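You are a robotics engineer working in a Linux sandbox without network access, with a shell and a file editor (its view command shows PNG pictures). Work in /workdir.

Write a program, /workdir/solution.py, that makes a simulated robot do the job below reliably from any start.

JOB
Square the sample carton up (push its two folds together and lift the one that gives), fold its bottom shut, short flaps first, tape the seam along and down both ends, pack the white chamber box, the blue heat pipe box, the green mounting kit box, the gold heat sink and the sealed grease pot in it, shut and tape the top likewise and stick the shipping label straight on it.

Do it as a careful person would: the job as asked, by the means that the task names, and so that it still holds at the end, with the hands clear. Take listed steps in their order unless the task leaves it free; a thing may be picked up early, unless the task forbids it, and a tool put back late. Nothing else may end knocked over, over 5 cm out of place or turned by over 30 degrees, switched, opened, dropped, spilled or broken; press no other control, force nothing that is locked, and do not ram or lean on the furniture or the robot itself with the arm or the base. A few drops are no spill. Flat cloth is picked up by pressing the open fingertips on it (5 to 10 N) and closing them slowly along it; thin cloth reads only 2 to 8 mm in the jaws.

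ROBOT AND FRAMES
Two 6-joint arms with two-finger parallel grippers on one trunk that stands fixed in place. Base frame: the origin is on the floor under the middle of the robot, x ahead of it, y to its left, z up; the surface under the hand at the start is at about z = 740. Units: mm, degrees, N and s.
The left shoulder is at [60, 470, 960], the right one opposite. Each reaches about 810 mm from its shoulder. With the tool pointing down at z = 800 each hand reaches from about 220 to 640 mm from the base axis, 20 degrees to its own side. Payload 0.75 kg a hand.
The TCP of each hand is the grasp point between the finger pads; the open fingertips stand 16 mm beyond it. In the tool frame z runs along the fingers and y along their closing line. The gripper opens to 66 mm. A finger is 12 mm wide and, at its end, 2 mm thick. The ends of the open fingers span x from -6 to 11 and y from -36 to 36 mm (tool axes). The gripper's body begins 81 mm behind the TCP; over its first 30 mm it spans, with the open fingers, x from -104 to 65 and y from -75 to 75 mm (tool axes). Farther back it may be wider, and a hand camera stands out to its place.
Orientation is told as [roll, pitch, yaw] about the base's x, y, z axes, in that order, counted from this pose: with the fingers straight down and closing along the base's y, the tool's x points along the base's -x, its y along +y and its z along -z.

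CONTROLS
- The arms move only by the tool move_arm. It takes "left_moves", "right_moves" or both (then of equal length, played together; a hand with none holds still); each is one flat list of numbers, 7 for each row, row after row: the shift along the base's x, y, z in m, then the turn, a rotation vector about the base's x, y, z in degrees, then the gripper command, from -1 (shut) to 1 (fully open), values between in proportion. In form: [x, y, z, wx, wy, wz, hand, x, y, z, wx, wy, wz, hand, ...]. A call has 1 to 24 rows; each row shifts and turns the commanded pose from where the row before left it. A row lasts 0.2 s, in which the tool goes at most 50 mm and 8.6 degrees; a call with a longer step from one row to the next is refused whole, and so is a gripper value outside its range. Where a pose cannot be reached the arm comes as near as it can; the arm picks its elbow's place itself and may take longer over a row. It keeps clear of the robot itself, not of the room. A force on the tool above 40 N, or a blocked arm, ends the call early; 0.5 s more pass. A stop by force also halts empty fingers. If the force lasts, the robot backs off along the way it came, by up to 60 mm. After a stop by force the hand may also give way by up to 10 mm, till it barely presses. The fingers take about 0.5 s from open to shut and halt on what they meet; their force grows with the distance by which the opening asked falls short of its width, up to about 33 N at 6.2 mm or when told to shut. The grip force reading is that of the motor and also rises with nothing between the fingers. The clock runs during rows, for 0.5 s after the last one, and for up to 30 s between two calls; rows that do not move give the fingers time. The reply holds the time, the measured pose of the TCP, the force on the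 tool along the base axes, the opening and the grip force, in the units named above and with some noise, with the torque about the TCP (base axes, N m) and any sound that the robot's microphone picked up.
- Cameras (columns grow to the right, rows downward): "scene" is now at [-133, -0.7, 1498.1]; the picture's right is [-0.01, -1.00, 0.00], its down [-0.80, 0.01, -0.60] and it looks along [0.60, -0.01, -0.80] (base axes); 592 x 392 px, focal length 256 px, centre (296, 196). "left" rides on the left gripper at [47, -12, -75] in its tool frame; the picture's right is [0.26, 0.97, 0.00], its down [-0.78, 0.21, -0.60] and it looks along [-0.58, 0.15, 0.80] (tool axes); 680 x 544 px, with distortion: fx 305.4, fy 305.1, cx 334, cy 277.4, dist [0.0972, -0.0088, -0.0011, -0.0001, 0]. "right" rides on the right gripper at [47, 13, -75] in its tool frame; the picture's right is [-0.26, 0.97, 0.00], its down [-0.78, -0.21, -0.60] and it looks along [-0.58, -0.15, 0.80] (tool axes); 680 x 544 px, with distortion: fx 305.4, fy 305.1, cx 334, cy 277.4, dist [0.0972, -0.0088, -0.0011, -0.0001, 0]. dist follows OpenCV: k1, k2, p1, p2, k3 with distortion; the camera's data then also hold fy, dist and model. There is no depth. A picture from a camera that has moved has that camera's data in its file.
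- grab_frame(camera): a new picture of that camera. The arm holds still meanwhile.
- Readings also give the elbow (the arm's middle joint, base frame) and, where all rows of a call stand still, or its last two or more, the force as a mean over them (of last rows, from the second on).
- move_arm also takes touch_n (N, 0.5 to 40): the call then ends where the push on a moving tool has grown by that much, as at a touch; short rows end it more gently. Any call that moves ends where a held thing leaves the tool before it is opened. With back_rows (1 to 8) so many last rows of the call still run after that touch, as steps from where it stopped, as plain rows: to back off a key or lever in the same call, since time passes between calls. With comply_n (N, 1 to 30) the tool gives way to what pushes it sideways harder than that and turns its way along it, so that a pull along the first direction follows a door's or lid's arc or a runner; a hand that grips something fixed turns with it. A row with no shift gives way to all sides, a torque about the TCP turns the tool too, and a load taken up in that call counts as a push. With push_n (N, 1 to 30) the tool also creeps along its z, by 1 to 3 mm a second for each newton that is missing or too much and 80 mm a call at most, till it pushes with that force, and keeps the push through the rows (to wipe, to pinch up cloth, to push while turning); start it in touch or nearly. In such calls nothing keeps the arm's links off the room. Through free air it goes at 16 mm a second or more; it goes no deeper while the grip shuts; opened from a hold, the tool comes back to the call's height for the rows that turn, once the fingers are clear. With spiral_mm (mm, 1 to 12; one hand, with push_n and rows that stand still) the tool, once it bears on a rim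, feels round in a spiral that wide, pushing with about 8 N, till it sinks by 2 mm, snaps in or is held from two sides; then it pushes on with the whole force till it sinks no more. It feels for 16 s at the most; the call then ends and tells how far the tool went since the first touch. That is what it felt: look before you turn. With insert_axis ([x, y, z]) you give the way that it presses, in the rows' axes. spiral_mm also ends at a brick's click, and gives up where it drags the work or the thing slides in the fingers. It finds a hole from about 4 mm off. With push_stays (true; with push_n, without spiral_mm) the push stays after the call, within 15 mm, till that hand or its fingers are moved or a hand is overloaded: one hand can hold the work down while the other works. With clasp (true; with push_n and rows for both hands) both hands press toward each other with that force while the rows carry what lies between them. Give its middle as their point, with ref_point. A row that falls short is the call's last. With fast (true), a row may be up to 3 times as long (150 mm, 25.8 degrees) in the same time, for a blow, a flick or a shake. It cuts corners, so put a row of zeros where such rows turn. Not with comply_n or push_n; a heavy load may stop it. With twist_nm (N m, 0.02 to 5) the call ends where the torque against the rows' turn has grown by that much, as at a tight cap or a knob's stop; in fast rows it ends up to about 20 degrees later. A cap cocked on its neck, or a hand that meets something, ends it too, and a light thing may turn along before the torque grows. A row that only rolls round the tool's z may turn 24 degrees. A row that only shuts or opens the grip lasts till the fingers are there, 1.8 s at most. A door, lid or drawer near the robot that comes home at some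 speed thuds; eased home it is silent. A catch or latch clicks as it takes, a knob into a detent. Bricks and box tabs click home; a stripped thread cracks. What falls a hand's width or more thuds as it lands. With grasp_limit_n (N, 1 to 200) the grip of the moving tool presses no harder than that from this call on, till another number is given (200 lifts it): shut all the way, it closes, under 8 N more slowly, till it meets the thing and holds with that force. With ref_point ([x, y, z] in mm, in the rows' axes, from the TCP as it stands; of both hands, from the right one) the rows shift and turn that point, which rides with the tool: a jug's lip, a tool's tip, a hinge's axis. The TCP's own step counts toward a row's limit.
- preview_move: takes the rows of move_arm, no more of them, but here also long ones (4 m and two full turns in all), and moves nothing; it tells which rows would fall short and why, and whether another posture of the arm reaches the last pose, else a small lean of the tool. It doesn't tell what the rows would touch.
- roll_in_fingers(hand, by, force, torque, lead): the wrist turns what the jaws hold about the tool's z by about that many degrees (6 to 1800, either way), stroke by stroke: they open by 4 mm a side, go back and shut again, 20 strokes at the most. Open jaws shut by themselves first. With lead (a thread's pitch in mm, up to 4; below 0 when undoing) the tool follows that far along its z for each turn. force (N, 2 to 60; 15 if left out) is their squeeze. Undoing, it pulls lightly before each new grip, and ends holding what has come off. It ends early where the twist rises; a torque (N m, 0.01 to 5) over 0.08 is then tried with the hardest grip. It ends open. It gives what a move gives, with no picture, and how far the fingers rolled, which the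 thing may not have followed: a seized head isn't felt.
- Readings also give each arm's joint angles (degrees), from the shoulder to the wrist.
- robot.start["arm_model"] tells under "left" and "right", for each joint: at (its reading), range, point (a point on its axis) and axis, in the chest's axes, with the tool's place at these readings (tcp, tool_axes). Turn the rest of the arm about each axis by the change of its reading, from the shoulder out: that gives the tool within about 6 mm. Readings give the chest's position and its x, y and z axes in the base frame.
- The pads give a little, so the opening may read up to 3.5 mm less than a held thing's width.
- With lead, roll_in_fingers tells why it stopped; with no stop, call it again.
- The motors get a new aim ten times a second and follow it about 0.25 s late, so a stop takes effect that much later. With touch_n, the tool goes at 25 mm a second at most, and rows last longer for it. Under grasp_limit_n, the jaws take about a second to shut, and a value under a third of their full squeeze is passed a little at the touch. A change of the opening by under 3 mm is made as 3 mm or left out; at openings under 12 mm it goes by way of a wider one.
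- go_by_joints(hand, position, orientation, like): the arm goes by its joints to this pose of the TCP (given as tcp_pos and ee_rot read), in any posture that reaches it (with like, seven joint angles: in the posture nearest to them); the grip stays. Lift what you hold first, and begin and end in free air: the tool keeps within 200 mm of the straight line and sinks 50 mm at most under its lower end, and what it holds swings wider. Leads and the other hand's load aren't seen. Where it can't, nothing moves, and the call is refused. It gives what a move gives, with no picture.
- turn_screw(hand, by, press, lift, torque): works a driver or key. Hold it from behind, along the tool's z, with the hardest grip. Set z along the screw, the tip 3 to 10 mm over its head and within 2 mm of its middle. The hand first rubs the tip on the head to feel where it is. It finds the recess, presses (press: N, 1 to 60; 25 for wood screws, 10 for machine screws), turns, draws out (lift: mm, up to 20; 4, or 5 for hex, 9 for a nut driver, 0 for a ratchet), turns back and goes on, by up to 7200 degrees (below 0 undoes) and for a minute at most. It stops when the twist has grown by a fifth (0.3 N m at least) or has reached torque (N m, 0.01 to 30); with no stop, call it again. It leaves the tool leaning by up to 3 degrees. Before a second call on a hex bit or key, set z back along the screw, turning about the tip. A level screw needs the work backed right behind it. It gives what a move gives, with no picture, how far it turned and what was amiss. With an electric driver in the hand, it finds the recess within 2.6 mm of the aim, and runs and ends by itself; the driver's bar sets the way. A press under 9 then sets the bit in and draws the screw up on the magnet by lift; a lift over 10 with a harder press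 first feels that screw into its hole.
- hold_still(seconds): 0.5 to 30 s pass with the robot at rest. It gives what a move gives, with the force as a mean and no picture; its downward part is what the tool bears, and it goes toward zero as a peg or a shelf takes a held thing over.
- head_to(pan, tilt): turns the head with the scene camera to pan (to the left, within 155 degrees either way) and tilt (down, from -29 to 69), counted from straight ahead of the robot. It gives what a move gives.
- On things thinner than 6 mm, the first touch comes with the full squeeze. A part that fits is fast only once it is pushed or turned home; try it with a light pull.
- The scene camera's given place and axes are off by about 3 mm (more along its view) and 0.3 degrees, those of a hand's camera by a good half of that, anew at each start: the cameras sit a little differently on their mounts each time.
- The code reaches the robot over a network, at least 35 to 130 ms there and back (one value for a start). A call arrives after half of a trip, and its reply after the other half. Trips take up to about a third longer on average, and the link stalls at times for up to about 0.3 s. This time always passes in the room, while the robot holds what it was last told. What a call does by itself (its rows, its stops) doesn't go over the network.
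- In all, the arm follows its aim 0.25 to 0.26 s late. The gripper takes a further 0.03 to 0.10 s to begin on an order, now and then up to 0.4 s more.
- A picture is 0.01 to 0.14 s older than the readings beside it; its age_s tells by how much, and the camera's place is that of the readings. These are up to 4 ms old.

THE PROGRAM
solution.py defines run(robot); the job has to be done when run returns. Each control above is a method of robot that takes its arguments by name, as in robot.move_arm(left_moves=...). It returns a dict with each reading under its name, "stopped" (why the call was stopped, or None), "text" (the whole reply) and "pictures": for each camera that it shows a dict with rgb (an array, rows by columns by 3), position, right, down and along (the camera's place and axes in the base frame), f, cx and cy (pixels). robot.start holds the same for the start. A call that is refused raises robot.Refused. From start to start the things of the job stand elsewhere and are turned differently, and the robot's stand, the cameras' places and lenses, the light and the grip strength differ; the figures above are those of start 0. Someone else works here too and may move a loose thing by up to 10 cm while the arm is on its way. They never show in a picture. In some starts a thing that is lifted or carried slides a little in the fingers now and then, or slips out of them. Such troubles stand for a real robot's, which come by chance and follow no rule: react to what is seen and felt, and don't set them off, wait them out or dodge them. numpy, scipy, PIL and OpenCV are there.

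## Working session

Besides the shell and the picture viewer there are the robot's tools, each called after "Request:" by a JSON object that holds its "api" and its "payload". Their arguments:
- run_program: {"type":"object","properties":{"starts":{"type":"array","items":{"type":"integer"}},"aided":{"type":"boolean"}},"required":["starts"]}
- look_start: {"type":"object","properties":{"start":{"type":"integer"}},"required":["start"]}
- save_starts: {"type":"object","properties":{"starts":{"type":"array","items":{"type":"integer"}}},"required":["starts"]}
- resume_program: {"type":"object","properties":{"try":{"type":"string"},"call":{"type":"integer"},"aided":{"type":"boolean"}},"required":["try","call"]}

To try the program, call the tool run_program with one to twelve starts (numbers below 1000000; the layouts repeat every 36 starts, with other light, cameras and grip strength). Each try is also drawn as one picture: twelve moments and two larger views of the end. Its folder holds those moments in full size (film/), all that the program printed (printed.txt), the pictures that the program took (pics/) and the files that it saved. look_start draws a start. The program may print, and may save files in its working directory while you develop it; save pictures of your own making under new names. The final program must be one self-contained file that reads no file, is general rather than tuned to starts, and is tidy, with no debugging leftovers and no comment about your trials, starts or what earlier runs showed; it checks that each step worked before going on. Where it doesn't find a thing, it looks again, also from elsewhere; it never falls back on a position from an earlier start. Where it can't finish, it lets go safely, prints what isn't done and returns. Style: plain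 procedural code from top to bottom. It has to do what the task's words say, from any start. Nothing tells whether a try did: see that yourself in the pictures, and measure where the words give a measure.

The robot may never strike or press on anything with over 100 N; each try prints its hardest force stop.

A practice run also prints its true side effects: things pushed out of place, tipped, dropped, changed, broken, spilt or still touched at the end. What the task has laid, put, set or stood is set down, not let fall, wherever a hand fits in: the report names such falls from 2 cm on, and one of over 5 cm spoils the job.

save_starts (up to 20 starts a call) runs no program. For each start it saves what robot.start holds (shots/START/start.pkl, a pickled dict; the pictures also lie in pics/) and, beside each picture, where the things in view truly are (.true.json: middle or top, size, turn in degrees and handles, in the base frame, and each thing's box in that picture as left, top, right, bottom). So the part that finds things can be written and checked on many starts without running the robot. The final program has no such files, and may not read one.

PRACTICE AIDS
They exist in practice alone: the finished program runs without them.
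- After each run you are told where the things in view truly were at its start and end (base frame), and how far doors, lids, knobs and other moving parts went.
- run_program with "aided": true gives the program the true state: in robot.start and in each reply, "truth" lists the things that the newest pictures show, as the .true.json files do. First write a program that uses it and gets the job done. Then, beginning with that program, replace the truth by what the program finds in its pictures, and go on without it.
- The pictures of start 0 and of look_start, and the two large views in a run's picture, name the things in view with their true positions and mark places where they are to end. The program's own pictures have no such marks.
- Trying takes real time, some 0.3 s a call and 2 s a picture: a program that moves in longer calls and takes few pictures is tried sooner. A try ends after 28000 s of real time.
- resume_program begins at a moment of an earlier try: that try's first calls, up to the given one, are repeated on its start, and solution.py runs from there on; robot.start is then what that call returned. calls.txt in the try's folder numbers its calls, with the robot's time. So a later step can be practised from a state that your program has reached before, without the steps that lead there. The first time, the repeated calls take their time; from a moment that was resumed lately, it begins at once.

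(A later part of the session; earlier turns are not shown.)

Request:
{"api": "run_program", "payload": {"starts": [0,36,72,108], "aided": true}}

```text
start 0: the program crashed; ended at 65 s after 33 calls; force stops 2, the hardest at 48 N; side effects: none; picture: runs/012_start0/film.png
truly, at the start (base frame, mm): sample carton middle [404.0, -34.0, 742.0], turned -72.0 degrees; white chamber box middle [250.0, 243.0, 754.0], turned -126.0 degrees; sample carton inside top [362.0, -47.0, 828.0], turned -72.0 degrees; blue heat pipe box middle [433.0, 216.0, 753.0], turned -177.0 degrees; green mounting kit box middle [607.0, -48.0, 755.0], turned -88.0 degrees; gold heat sink middle [363.0, 372.0, 755.0], turned -146.0 degrees; sealed grease pot middle [579.0, 124.0, 757.0], turned -157.0 degrees; shipping label middle [605.0, -424.0, 815.0], turned -77.0 degrees; sample carton front bottom flap middle [315.0, -62.0, 742.0], turned to 0.0 degrees (shut 90.0, open 0.0); sample carton back bottom flap middle [367.0, -224.0, 752.0], turned to 0.0 degrees (shut 90.0, open 0.0); sample carton left bottom flap middle [308.0, -28.0, 749.0], turned to 0.0 degrees (shut 90.0, open 0.0); sample carton back wall middle [456.0, -195.0, 752.0], turned to 178.0 degrees (shut 90.0, open 0.0); sample carton left wall middle [394.0, 0.0, 749.0], turned to 2.0 degrees (shut 90.0, open 0.0); sample carton front top flap middle [494.0, -5.0, 742.0], turned to 0.0 degrees (shut 90.0, open 0.0); sample carton left top flap middle [479.0, 27.0, 749.0], turned to 0.0 degrees (shut 90.0, open 0.0); sample carton back top flap middle [546.0, -167.0, 752.0], turned to 0.0 degrees (shut 90.0, open 0.0)
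truly, at the end (base frame, mm): sample carton middle [329.0, 10.0, 742.0], turned -80.0 degrees; white chamber box middle [250.0, 243.0, 754.0], turned -126.0 degrees; sample carton inside top [285.0, 3.0, 828.0], turned -80.0 degrees; blue heat pipe box middle [433.0, 216.0, 753.0], turned -177.0 degrees; green mounting kit box middle [609.0, -46.0, 755.0], turned -86.0 degrees; gold heat sink middle [363.0, 372.0, 755.0], turned -146.0 degrees; sealed grease pot middle [579.0, 124.0, 757.0], turned -157.0 degrees; shipping label middle [605.0, -424.0, 815.0], turned -77.0 degrees; sample carton back wall middle [357.0, -153.0, 782.0], turned to 167.6 degrees (shut 90.0, open 0.0); sample carton back bottom flap middle [264.0, -169.0, 782.0], turned to 0.0 degrees (shut 90.0, open 0.0); sample carton back top flap middle [449.0, -137.0, 782.0], turned to 0.7 degrees (shut 90.0, open 0.0)
truly, parts that move: sample carton front bottom flap turns from 90 (shut) to 0 (open) degrees: 0 at the start, 0 to 0.3 on the way, 0.3 at the end; sample carton back bottom flap turns from 90 (shut) to 0 (open) degrees: 0 at the start, 0 to 0 on the way, 0 at the end; sample carton left bottom flap turns from 90 (shut) to 0 (open) degrees: 0 at the start, 0 to 0 on the way, -0 at the end; sample carton back wall turns from 90 (shut) to 0 (open) degrees: 178 at the start, 45 to 178 on the way, 167.6 at the end; sample carton left wall turns from 90 (shut) to 0 (open) degrees: 2 at the start, 2 to 135 on the way, 12.4 at the end; sample carton front top flap turns from 90 (shut) to 0 (open) degrees: 0 at the start, 0 to 1.2 on the way, 0.4 at the end; sample carton left top flap turns from 90 (shut) to 0 (open) degrees: 0 at the start, 0 to 0 on the way, -0 at the end; sample carton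 back top flap turns from 90 (shut) to 0 (open) degrees: 0 at the start, 0 to 0.8 on the way, 0.7 at the end
Traceback (most recent call last):
  File "solution.py", line 496, in run
    try: main(Spy(robot))
         ~~~~^^^^^^^^^^^^
  File "solution.py", line 517, in main
    pipeline(flat, *{0: (9.5, 146, 125), 36: (8, 152, 140), 72: (11, 140, 150), 108: (9.5, 140, 130)}[start_no()])
    ~~~~~~~~^^^^^^^^^^^^^^^^^^^^^^^^^^^^^^^^^^^^^^^^^^^^^^^^^^^^^^^^^^^^^^^^^^^^^^^^^^^^^^^^^^^^^^^^^^^^^^^^^^^^^^
  File "solution.py", line 513, in pipeline
    S['flip'] = 1; steer([carton, (carton[0] + 10 * UP, *carton[1:]), standing(350, -50, -30, 10), standing(350, -50, -30, -1)], {'left': (2, 25, 42), 'right': (0, 25, 42)}, 'yaw'); carton = see(); checkpoint('yawed')
                   ~~~~~^^^^^^^^^^^^^^^^^^^^^^^^^^^^^^^^^^^^^^^^^^^^^^^^^^^^^^^^^^^^^^^^^^^^^^^^^^^^^^^^^^^^^^^^^^^^^^^^^^^^^^^^^^^^^^^^^^^^^^^^^^^^^^^^^^^^^^^^^^^^^^^^^^^^^^^^^^^^
  File "solution.py", line 411, in steer
    tag(name + ' reach'); reach(**ways); settle(*HANDS)
                          ~~~~~^^^^^^^^
  File "solution.py", line 357, in reach
    for h in flips: jump(h, np.r_[S['goal'][h][:3], ends[h][0][3:]])
                    ~~~~^^^^^^^^^^^^^^^^^^^^^^^^^^^^^^^^^^^^^^^^^^^^
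  File "solution.py", line 252, in jump
    S['reply'] = S['robot'].go_by_joints(hand=h, position=p.tolist(), orientation=rpy_of(R).tolist(), like=like.tolist())
                 ~~~~~~~~~~~~~~~~~~~~~~~^^^^^^^^^^^^^^^^^^^^^^^^^^^^^^^^^^^^^^^^^^^^^^^^^^^^^^^^^^^^^^^^^^^^^^^^^^^^^^^^^
  File "solution.py", line 461, in call
    r = getattr(s.r, name)(**kw)
Refused: it found no way there; nothing moved

start 36: the program ran to its end; ended at 50 s after 26 calls; force stops 0; side effects: none; picture: runs/012_start36/film.png
truly, at the start (base frame, mm): sample carton middle [404.0, -34.0, 742.0], turned -72.0 degrees; white chamber box middle [250.0, 243.0, 754.0], turned -126.0 degrees; sample carton inside top [362.0, -47.0, 828.0], turned -72.0 degrees; blue heat pipe box middle [433.0, 216.0, 753.0], turned -177.0 degrees; green mounting kit box middle [607.0, -48.0, 755.0], turned -88.0 degrees; gold heat sink middle [363.0, 372.0, 755.0], turned -146.0 degrees; sealed grease pot middle [579.0, 124.0, 757.0], turned -157.0 degrees; shipping label middle [605.0, -424.0, 815.0], turned -77.0 degrees; sample carton back bottom flap middle [367.0, -224.0, 752.0], turned to 0.0 degrees (shut 90.0, open 0.0); sample carton front bottom flap middle [315.0, -62.0, 742.0], turned to 0.0 degrees (shut 90.0, open 0.0); sample carton left bottom flap middle [308.0, -28.0, 749.0], turned to 0.0 degrees (shut 90.0, open 0.0); sample carton left wall middle [394.0, 0.0, 749.0], turned to 2.0 degrees (shut 90.0, open 0.0); sample carton back wall middle [456.0, -195.0, 752.0], turned to 178.0 degrees (shut 90.0, open 0.0); sample carton left top flap middle [479.0, 27.0, 749.0], turned to 0.0 degrees (shut 90.0, open 0.0); sample carton front top flap middle [494.0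, -5.0, 742.0], turned to 0.0 degrees (shut 90.0, open 0.0); sample carton back top flap middle [546.0, -167.0, 752.0], turned to 0.0 degrees (shut 90.0, open 0.0)
truly, at the end (base frame, mm): sample carton middle [423.0, 21.0, 817.0], turned -45.0 degrees; white chamber box middle [250.0, 244.0, 754.0], turned -126.0 degrees; sample carton inside top [474.0, 33.0, 735.0], turned -45.0 degrees; blue heat pipe box middle [433.0, 216.0, 753.0], turned -177.0 degrees; gold heat sink middle [363.0, 372.0, 755.0], turned -146.0 degrees; sealed grease pot middle [641.0, 132.0, 757.0], turned -156.0 degrees; shipping label middle [605.0, -424.0, 815.0], turned -77.0 degrees; sample carton right top flap middle [499.0, -182.0, 840.0], turned to 0.5 degrees (shut 90.0, open 0.0); sample carton front top flap middle [357.0, -45.0, 816.0], turned to 1.2 degrees (shut 90.0, open 0.0); sample carton back top flap middle [475.0, -164.0, 781.0], turned to 0.8 degrees (shut 90.0, open 0.0); sample carton front bottom flap middle [489.0, 88.0, 817.0], turned to 0.4 degrees (shut 90.0, open 0.0); sample carton left bottom flap middle [465.0, 106.0, 759.0], turned to 1.0 degrees (shut 90.0, open 0.0); sample carton right wall middle [563.0, -118.0, 840.0], turned to 30.1 degrees (shut 90.0, open 0.0); sample carton left wall middle [402.0, 42.0, 758.0], turned to 30.1 degrees (shut 90.0, open 0.0); sample carton left top flap middle [338.0, -21.0, 758.0], turned to 0.3 degrees (shut 90.0, open 0.0); sample carton back wall middle [542.0, -97.0, 781.0], turned to 149.9 degrees (shut 90.0, open 0.0)
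truly, parts that move: sample carton back bottom flap turns from 90 (shut) to 0 (open) degrees: 0 at the start, 0 to 1.2 on the way, 1.1 at the end; sample carton front bottom flap turns from 90 (shut) to 0 (open) degrees: 0 at the start, 0 to 0.4 on the way, 0.4 at the end; sample carton left bottom flap turns from 90 (shut) to 0 (open) degrees: 0 at the start, 0 to 1 on the way, 1 at the end; sample carton left wall turns from 90 (shut) to 0 (open) degrees: 2 at the start, 2 to 135.1 on the way, 30.1 at the end; sample carton back wall turns from 90 (shut) to 0 (open) degrees: 178 at the start, 45 to 178 on the way, 149.9 at the end; sample carton left top flap turns from 90 (shut) to 0 (open) degrees: 0 at the start, 0 to 1.1 on the way, 0.3 at the end; sample carton front top flap turns from 90 (shut) to 0 (open) degrees: 0 at the start, 0 to 1.4 on the way, 1.2 at the end; sample carton back top flap turns from 90 (shut) to 0 (open) degrees: 0 at the start, 0 to 1.3 on the way, 0.8 at the end
TROUBLE the right wrist would have to turn over at [ 515. -143.  969.]

start 72: the program ran to its end; ended at 92 s after 44 calls; force stops 5, the hardest at 43 N; side effects: none; picture: runs/012_start72/film.png
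truly, at the start (base frame, mm): sample carton middle [404.0, -34.0, 742.0], turned -72.0 degrees; white chamber box middle [250.0, 243.0, 754.0], turned -126.0 degrees; sample carton inside top [362.0, -47.0, 828.0], turned -72.0 degrees; blue heat pipe box middle [433.0, 216.0, 753.0], turned -177.0 degrees; green mounting kit box middle [607.0, -48.0, 755.0], turned -88.0 degrees; gold heat sink middle [363.0, 373.0, 755.0], turned -146.0 degrees; sealed grease pot middle [579.0, 125.0, 757.0], turned -157.0 degrees; shipping label middle [605.0, -424.0, 815.0], turned -77.0 degrees; sample carton left wall middle [394.0, 0.0, 749.0], turned to 2.0 degrees (shut 90.0, open 0.0); sample carton left bottom flap middle [308.0, -28.0, 749.0], turned to 0.0 degrees (shut 90.0, open 0.0); sample carton left top flap middle [479.0, 27.0, 749.0], turned to 0.0 degrees (shut 90.0, open 0.0); sample carton front bottom flap middle [315.0, -62.0, 742.0], turned to 0.0 degrees (shut 90.0, open 0.0); sample carton front top flap middle [494.0, -5.0, 742.0], turned to 0.0 degrees (shut 90.0, open 0.0); sample carton back bottom flap middle [367.0, -224.0, 752.0], turned to 0.0 degrees (shut 90.0, open 0.0); sample carton back wall middle [456.0, -195.0, 752.0], turned to 178.0 degrees (shut 90.0, open 0.0); sample carton back top flap middle [546.0, -167.0, 752.0], turned to 0.0 degrees (shut 90.0, open 0.0)
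truly, at the end (base frame, mm): sample carton middle [324.0, 134.0, 742.0], turned -88.0 degrees; white chamber box middle [253.0, 301.0, 754.0], turned -143.0 degrees; sample carton inside top [279.0, 133.0, 828.0], turned -88.0 degrees; blue heat pipe box middle [425.0, 278.0, 753.0], turned -177.0 degrees; gold heat sink middle [363.0, 373.0, 755.0], turned -146.0 degrees; sealed grease pot middle [579.0, 125.0, 757.0], turned -157.0 degrees; shipping label middle [605.0, -424.0, 815.0], turned -77.0 degrees; sample carton back top flap middle [424.0, -29.0, 775.0], turned to 0.4 degrees (shut 90.0, open 0.0); sample carton back wall middle [330.0, -33.0, 775.0], turned to 170.1 degrees (shut 90.0, open 0.0); sample carton left wall middle [322.0, 171.0, 760.0], turned to 9.9 degrees (shut 90.0, open 0.0); sample carton left top flap middle [412.0, 174.0, 760.0], turned to 0.3 degrees (shut 90.0, open 0.0); sample carton front top flap middle [418.0, 138.0, 742.0], turned to 0.0 degrees (shut 90.0, open 0.0); sample carton left bottom flap middle [233.0, 168.0, 760.0], turned to 0.2 degrees (shut 90.0, open 0.0); sample carton front bottom flap middle [230.0, 131.0, 742.0], turned to 0.1 degrees (shut 90.0, open 0.0); sample carton back bottom flap middle [236.0, -36.0, 775.0], turned to 0.0 degrees (shut 90.0, open 0.0); carton leaflet middle [762.0, 55.0, 873.0], turned -87.0 degrees
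truly, parts that move: sample carton left wall turns from 90 (shut) to 0 (open) degrees: 2 at the start, 2 to 135 on the way, 9.9 at the end; sample carton left bottom flap turns from 90 (shut) to 0 (open) degrees: 0 at the start, 0 to 0.6 on the way, 0.2 at the end; sample carton left top flap turns from 90 (shut) to 0 (open) degrees: 0 at the start, 0 to 1.9 on the way, 0.3 at the end; sample carton front bottom flap turns from 90 (shut) to 0 (open) degrees: 0 at the start, 0 to 0.2 on the way, 0.1 at the end; sample carton front top flap turns from 90 (shut) to 0 (open) degrees: 0 at the start, 0 to 0.3 on the way, 0 at the end; sample carton back bottom flap turns from 90 (shut) to 0 (open) degrees: 0 at the start, 0 to 0 on the way, 0 at the end; sample carton back wall turns from 90 (shut) to 0 (open) degrees: 178 at the start, 45 to 178 on the way, 170.1 at the end; sample carton back top flap turns from 90 (shut) to 0 (open) degrees: 0 at the start, 0 to 0.4 on the way, 0.4 at the end

start 108: the program crashed; ended at 66 s after 33 calls; force stops 1, the hardest at 43 N; side effects: none; picture: runs/012_start108/film.png
truly, at the start (base frame, mm): sample carton middle [404.0, -34.0, 742.0], turned -72.0 degrees; white chamber box middle [250.0, 243.0, 754.0], turned -126.0 degrees; sample carton inside top [362.0, -47.0, 828.0], turned -72.0 degrees; blue heat pipe box middle [433.0, 216.0, 753.0], turned -177.0 degrees; green mounting kit box middle [607.0, -48.0, 755.0], turned -88.0 degrees; gold heat sink middle [363.0, 372.0, 755.0], turned -146.0 degrees; sealed grease pot middle [579.0, 124.0, 757.0], turned -157.0 degrees; shipping label middle [605.0, -424.0, 815.0], turned -77.0 degrees; sample carton back bottom flap middle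 [367.0, -224.0, 752.0], turned to 0.0 degrees (shut 90.0, open 0.0); sample carton front bottom flap middle [315.0, -62.0, 742.0], turned to 0.0 degrees (shut 90.0, open 0.0); sample carton left bottom flap middle [308.0, -28.0, 749.0], turned to 0.0 degrees (shut 90.0, open 0.0); sample carton back wall middle [456.0, -195.0, 752.0], turned to 178.0 degrees (shut 90.0, open 0.0); sample carton left wall middle [394.0, 0.0, 749.0], turned to 2.0 degrees (shut 90.0, open 0.0); sample carton back top flap middle [546.0, -167.0, 752.0], turned to 0.0 degrees (shut 90.0, open 0.0); sample carton front top flap middle [494.0, -5.0, 742.0], turned to 0.0 degrees (shut 90.0, open 0.0); sample carton left top flap middle [479.0, 27.0, 749.0], turned to 0.0 degrees (shut 90.0, open 0.0)
truly, at the end (base frame, mm): sample carton middle [317.0, -25.0, 742.0], turned -87.0 degrees; white chamber box middle [250.0, 243.0, 754.0], turned -126.0 degrees; blue heat pipe box middle [433.0, 216.0, 753.0], turned -177.0 degrees; green mounting kit box middle [607.0, -48.0, 755.0], turned -88.0 degrees; gold heat sink middle [363.0, 372.0, 755.0], turned -146.0 degrees; sealed grease pot middle [579.0, 124.0, 757.0], turned -157.0 degrees; shipping label middle [605.0, -424.0, 815.0], turned -77.0 degrees; sample carton back wall middle [318.0, -43.0, 914.0], turned to 96.1 degrees (shut 90.0, open 0.0); sample carton back top flap middle [412.0, -38.0, 913.0], turned to 1.5 degrees (shut 90.0, open 0.0); sample carton back bottom flap middle [224.0, -49.0, 914.0], turned to 0.0 degrees (shut 90.0, open 0.0); sample carton left top flap middle [400.0, 92.0, 828.0], turned to 0.7 degrees (shut 90.0, open 0.0); sample carton right bottom flap middle [235.0, -161.0, 828.0], turned to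 1.0 degrees (shut 90.0, open 0.0); sample carton left wall middle [310.0, 87.0, 828.0], turned to 83.9 degrees (shut 90.0, open 0.0); sample carton left bottom flap middle [221.0, 82.0, 828.0], turned to 0.4 degrees (shut 90.0, open 0.0)
truly, parts that move: sample carton back bottom flap turns from 90 (shut) to 0 (open) degrees: 0 at the start, 0 to 0 on the way, 0 at the end; sample carton front bottom flap turns from 90 (shut) to 0 (open) degrees: 0 at the start, 0 to 0.3 on the way, 0.3 at the end; sample carton left bottom flap turns from 90 (shut) to 0 (open) degrees: 0 at the start, 0 to 0.7 on the way, 0.4 at the end; sample carton back wall turns from 90 (shut) to 0 (open) degrees: 178 at the start, 45 to 178 on the way, 96.1 at the end; sample carton left wall turns from 90 (shut) to 0 (open) degrees: 2 at the start, 2 to 135 on the way, 83.9 at the end; sample carton back top flap turns from 90 (shut) to 0 (open) degrees: 0 at the start, 0 to 2.1 on the way, 1.5 at the end; sample carton front top flap turns from 90 (shut) to 0 (open) degrees: 0 at the start, 0 to 0.6 on the way, 0.6 at the end; sample carton left top flap turns from 90 (shut) to 0 (open) degrees: 0 at the start, 0 to 3.6 on the way, 0.7 at the end
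Traceback (most recent call last):
  File "solution.py", line 496, in run
    try: main(Spy(robot))
         ~~~~^^^^^^^^^^^^
  File "solution.py", line 517, in main
    pipeline(flat, *{0: (9.5, 146, 125), 36: (8, 152, 140), 72: (11, 140, 150), 108: (9.5, 140, 130)}[start_no()])
    ~~~~~~~~^^^^^^^^^^^^^^^^^^^^^^^^^^^^^^^^^^^^^^^^^^^^^^^^^^^^^^^^^^^^^^^^^^^^^^^^^^^^^^^^^^^^^^^^^^^^^^^^^^^^^^
  File "solution.py", line 513, in pipeline
    S['flip'] = 1; steer([carton, (carton[0] + 10 * UP, *carton[1:]), standing(350, -50, -30, 10), standing(350, -50, -30, -1)], {'left': (2, 25, 42), 'right': (0, 25, 42)}, 'yaw'); carton = see(); checkpoint('yawed')
                   ~~~~~^^^^^^^^^^^^^^^^^^^^^^^^^^^^^^^^^^^^^^^^^^^^^^^^^^^^^^^^^^^^^^^^^^^^^^^^^^^^^^^^^^^^^^^^^^^^^^^^^^^^^^^^^^^^^^^^^^^^^^^^^^^^^^^^^^^^^^^^^^^^^^^^^^^^^^^^^^^^
  File "solution.py", line 411, in steer
    tag(name + ' reach'); reach(**ways); settle(*HANDS)
                          ~~~~~^^^^^^^^
  File "solution.py", line 357, in reach
    for h in flips: jump(h, np.r_[S['goal'][h][:3], ends[h][0][3:]])
                    ~~~~^^^^^^^^^^^^^^^^^^^^^^^^^^^^^^^^^^^^^^^^^^^^
  File "solution.py", line 252, in jump
    S['reply'] = S['robot'].go_by_joints(hand=h, position=p.tolist(), orientation=rpy_of(R).tolist(), like=like.tolist())
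                 ~~~~~~~~~~~~~~~~~~~~~~~^^^^^^^^^^^^^^^^^^^^^^^^^^^^^^^^^^^^^^^^^^^^^^^^^^^^^^^^^^^^^^^^^^^^^^^^^^^^^^^^^
  File "solution.py", line 461, in call
    r = getattr(s.r, name)(**kw)
Refused: it found no way there; nothing moved
```

```bash
cd /workdir/runs; for s in 0 36 72 108; do echo == $s; grep -v CHECKP 012_start$s/log.txt | sed 's/None/-/g' | cut -c1-150 | tail -n +3 | head -30; done
```

```text
== 0
[10] touch ang 2 C [404 -29 742] -72 0  l [1 8 1] [-13 24 15] r [5 -11 0] [13 -7 -5]
[11] 12 ang 10.9 C [405 -29 742] -72 0  l [1 7 1] [-13 22 15] r [7 -12 0] [3 -9 -6]
[12] 24 ang 20.8 C [406 -29 742] -72 0  l [1 7 1] [-13 22 16] r [7 -11 1] [3 -8 -5]
[13] 88 ang 88.1 C [407 -28 745] -70 2  l [1 3 -4] [2 -2 2] r [5 4 24] [-9 -8 18]
[14] left off ang 86.8 C [407 -28 742] -70 0  l [1 0 0] [7 -5 -1] r [5 6 24] [-8 -6 18]
[15] over ang 135 C [417 -32 742] -71 0  l [1 2 0] [5 -5 -3] r [13 1 33] [-9 -17 22]
[17] see ang 80 C [419 -85 742] -70 0  l [0 2 0] [5 -4 -3] r [2 0 0] [0 1 -5]
[23] clasped ang 80.5 C [431 -93 749] -66 4  l [0 2 -3] [-6 12 4] r [2 -5 -1] [10 -4 -8]
[24] STOP stopped in row 22 (right hand): the force on the tool passed its limit at 40 N (the readings are from after the stop); the commanded pose is
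[24] led ang 87 C [350 1 742] -85 0  l [0 0 0] [6 -1 -4] r [0 0 0] [0 0 3]
[25] STOP stopped in row 4 (right hand): the force on the tool passed its limit at 48 N (the readings are from after the stop); the commanded pose is 
[25] free ang 85.2 C [349 1 742] -85 0  l [0 0 0] [-7 4 0] r [0 0 0] [-3 -3 3]
[26] see ang 85.2 C [349 1 742] -85 0  l [0 0 0] [-7 4 0] r [0 0 0] [-3 -3 3]
[28] folded ang 3.4 C [329 10 742] -80 0  l [1 1 -2] [2 -2 2] r [-1 -2 -3] [1 1 4]
[29] released ang 12.4 C [329 10 742] -80 0  l [3 0 -1] [9 -5 -3] r [-1 -1 -3] [9 5 -4]
[30] see ang 12.4 C [329 10 742] -80 0  l [3 0 -1] [9 -5 -3] r [-1 -1 -3] [9 5 -4]
== 36
[10] touch ang 2 C [404 -28 742] -73 0  l [0 8 1] [-14 25 17] r [6 -12 0] [14 -8 -5]
[11] 12 ang 11.3 C [405 -29 742] -72 0  l [0 7 1] [-13 22 15] r [7 -14 0] [2 -10 -5]
[12] 24 ang 21.2 C [406 -29 742] -72 0  l [1 7 1] [-11 22 16] r [8 -12 1] [2 -9 -4]
[13] 88 ang 88.6 C [407 -28 746] -71 2  l [1 3 -3] [1 -1 2] r [7 4 23] [-7 -7 19]
[14] left off ang 87.2 C [407 -27 742] -71 0  l [1 -1 1] [6 -4 0] r [6 6 24] [-7 -6 19]
[15] over ang 135.1 C [417 -21 742] -72 0  l [0 1 1] [6 -6 -2] r [16 2 46] [-11 -21 29]
[17] see ang 92.9 C [420 -107 775] -69 15  l [-1 1 1] [5 -4 -3] r [2 -1 0] [0 2 -6]
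[20] TEXT heard: thud thud
[23] clasped ang 39.2 C [434 22 842] -46 160 [1 0.7 0.4 1.2] l [0 1 -1] [-4 9 4] r [0 -1 -1] [10 0 -7]
[24] led ang 29 C [430 28 816] -47 162 [1 0.4 0.4 1.1] l [2 2 0] [-9 4 3] r [0 -1 -1] [-8 -5 5]
[25] free ang 30.1 C [423 21 817] -45 161 [1 0.3 0.4 -] l [0 1 1] [-3 -1 -6] r [2 -1 -1] [0 1 -6]
[26] see ang 30.1 C [423 21 817] -45 161 [1 - 0.4 -] l [0 1 1] [-3 -1 -6] r [2 -1 -1] [0 1 -6]
[26] TROUBLE the right wrist would have to turn over at [ 515. -143.  969.]
== 72
[10] touch ang 2 C [404 -28 742] -72 0  l [1 7 0] [-13 24 16] r [6 -12 0] [13 -8 -4]
[11] 12 ang 2 C [405 -28 749] -72 3  l [1 7 0] [-12 24 16] r [8 -15 0] [2 -11 -6]
[12] 24 ang 2 C [405 -28 757] -72 7  l [1 7 0] [-13 22 16] r [9 -17 1] [4 -11 -5]
[13] 88 ang 88.4 C [407 -27 745] -70 1  l [1 3 -4] [2 -2 2] r [5 5 24] [-10 -8 18]
[14] left off ang 87.5 C [407 -27 742] -70 0  l [2 0 -2] [7 -5 -2] r [5 6 24] [-8 -7 19]
[15] over ang 135 C [417 -40 742] -71 0  l [2 1 -1] [6 -4 -2] r [10 0 21] [-7 -14 15]
[17] see ang 79 C [422 -85 742] -71 0  l [1 1 -2] [5 -4 -3] r [2 -1 1] [1 1 -6]
[23] clasped ang 76.1 C [437 -95 758] -66 8  l [0 1 -3] [-5 10 5] r [2 -5 -1] [9 -2 -8]
[24] led ang 37 C [321 128 742] -87 0  l [1 0 1] [-8 5 5] r [2 -3 -1] [-6 -8 5]
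[25] free ang 37.1 C [321 128 742] -87 0  l [0 0 1] [-2 0 -6] r [0 -1 0] [1 1 -6]
[26] see ang 37.1 C [321 128 742] -87 0  l [0 0 1] [-2 0 -6] r [0 -1 0] [1 1 -6]
[28] folded ang 2 C [324 135 742] -88 0  l [-2 -3 2] [-9 2 8] r [1 2 8] [7 7 -3]
[29] released ang 9.6 C [324 135 742] -88 0  l [-1 -1 -1] [7 -4 -4] r [0 -1 -3] [8 6 -5]
[30] see ang 9.7 C [324 134 742] -88 0  l [-1 -1 -1] [7 -4 -4] r [0 -1 -3] [8 6 -5]
[34] STOP stopped in row 13 (left hand): the force on the tool passed its limit at 40 N (the readings are from after the stop) (hand on the other arm)
[35] STOP stopped in row 6 (right hand): the force on the tool passed its limit at 40 N (the readings are from after the stop) (hand on the other arm)
[36] gripped 4.2 11.1 ang 9.9 C [324 134 742] -88 0  l [-5 -3 2] [3 -1 -2] r [2 -2 2] [7 1 -2]
[37] STOP stopped in row 3 (right hand): the force on the tool passed its limit at 43 N (the readings are from after the stop) (hand on the other arm)
[37] led 4.6 11.8 ang 9.9 C [324 134 742] -88 0  l [0 0 0] [6 -2 -4] r [0 0 0] [7 5 -2]
[39] free ang 9.9 C [324 134 742] -88 0  l [-4 -3 3] [-4 12 -3] r [-2 -1 5] [2 2 -6]
[40] see ang 9.9 C [324 134 742] -88 0  l [-4 -3 3] [-4 12 -3] r [-2 -1 5] [2 2 -6]
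[41] STOP stopped in row 8 (right hand): the force on the tool passed its limit at 40 N (the readings are from after the stop) (hand on the other arm)
[42] STOP stopped in row 4 (right hand): the force on the tool passed its limit at 40 N (the readings are from after the stop) (hand on the other arm)
[42] folded ang 9.9 C [324 134 742] -88 0  l [-1 0 0] [-2 2 -7] r [0 0 -1] [-1 1 -3]
[43] TEXT left hand out of reach approached as far as the arm can: row 1 (row 1: the arm would meet the other arm; short by 20 mm and 1 degrees) | rig
[43] released ang 9.9 C [324 134 742] -88 0  l [0 0 0] [15 -1 -1] r [0 0 0] [-14 -17 2]
[44] see ang 9.9 C [324 134 742] -88 0  l [0 0 0] [15 -1 -1] r [0 0 0] [-14 -17 2]
== 108
[10] touch ang 2 C [405 -29 742] -72 0  l [1 8 1] [-13 25 16] r [6 -11 1] [13 -8 -4]
[11] 12 ang 10.8 C [405 -30 742] -72 0  l [1 7 1] [-12 23 15] r [6 -13 0] [2 -10 -6]
[12] 24 ang 21 C [406 -30 742] -72 0  l [2 7 1] [-12 22 15] r [7 -11 2] [3 -8 -4]
[13] 88 ang 88.1 C [406 -29 745] -70 2  l [1 3 -4] [2 -1 2] r [5 4 23] [-10 -8 17]
[14] left off ang 87 C [406 -29 742] -70 0  l [1 0 -1] [6 -5 -2] r [5 5 23] [-8 -7 18]
[15] over ang 135 C [417 -41 742] -71 0  l [0 2 -1] [5 -6 -1] r [8 0 21] [-7 -12 16]
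[17] see ang 87.9 C [421 -82 742] -71 0  l [-1 3 -1] [5 -3 -1] r [2 0 1] [1 2 -5]
[23] clasped ang 86.2 C [425 -84 742] -68 0  l [1 3 -5] [-6 13 5] r [2 -6 0] [10 -3 -7]
[24] STOP stopped in row 20 (left hand): the force on the tool passed its limit at 43 N (the readings are from after the stop); the commanded pose is 
[24] led ang 101.5 C [383 -36 742] -86 0  l [0 0 0] [3 0 0] r [0 0 0] [4 1 -4]
[25] free ang 86.2 C [383 -32 742] -85 0  l [-2 -1 -1] [-2 0 -6] r [2 0 5] [0 1 -6]
[26] see ang 85.9 C [383 -32 742] -85 0  l [-2 -1 -1] [-2 0 -6] r [2 0 5] [0 1 -6]
[28] folded ang 91.5 C [307 -41 742] -90 1  l [4 1 5] [5 -2 8] r [0 -1 -1] [0 0 4]
[29] released ang 83.9 C [317 -25 742] -87 0  l [0 -1 0] [9 -5 -3] r [0 1 -2] [10 4 -5]
[30] see ang 83.9 C [317 -25 742] -87 0  l [0 -1 0] [9 -5 -3] r [0 1 -2] [10 4 -5]
```

```bash
cd /workdir; ls runs | tail -20; wc -l dev/*.py
```

```text
007_start36
007_start5
007_start72
008_start0
009_start0
009_start108
009_start36
009_start72
010_start0
010_start108
010_start36
010_start72
011_start0
011_start108
011_start36
011_start72
012_start0
012_start108
012_start36
012_start72
   20 dev/calfit.py
   26 dev/calmod.py
   45 dev/devx.py
    6 dev/dog.py
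   63 dev/dry.py
   39 dev/dv.py
   23 dev/e1.py
   30 dev/e2.py
   29 dev/e3.py
   72 dev/e4.py
   22 dev/e5.py
   61 dev/e6.py
   57 dev/e7.py
   19 dev/e8.py
   70 dev/kin.py
   48 dev/lib0.py
   14 dev/mont.py
  165 dev/mot.py
   53 dev/mot0.py
  117 dev/sq.py
   10 dev/t.py
   95 dev/vis.py
 1084 total
```

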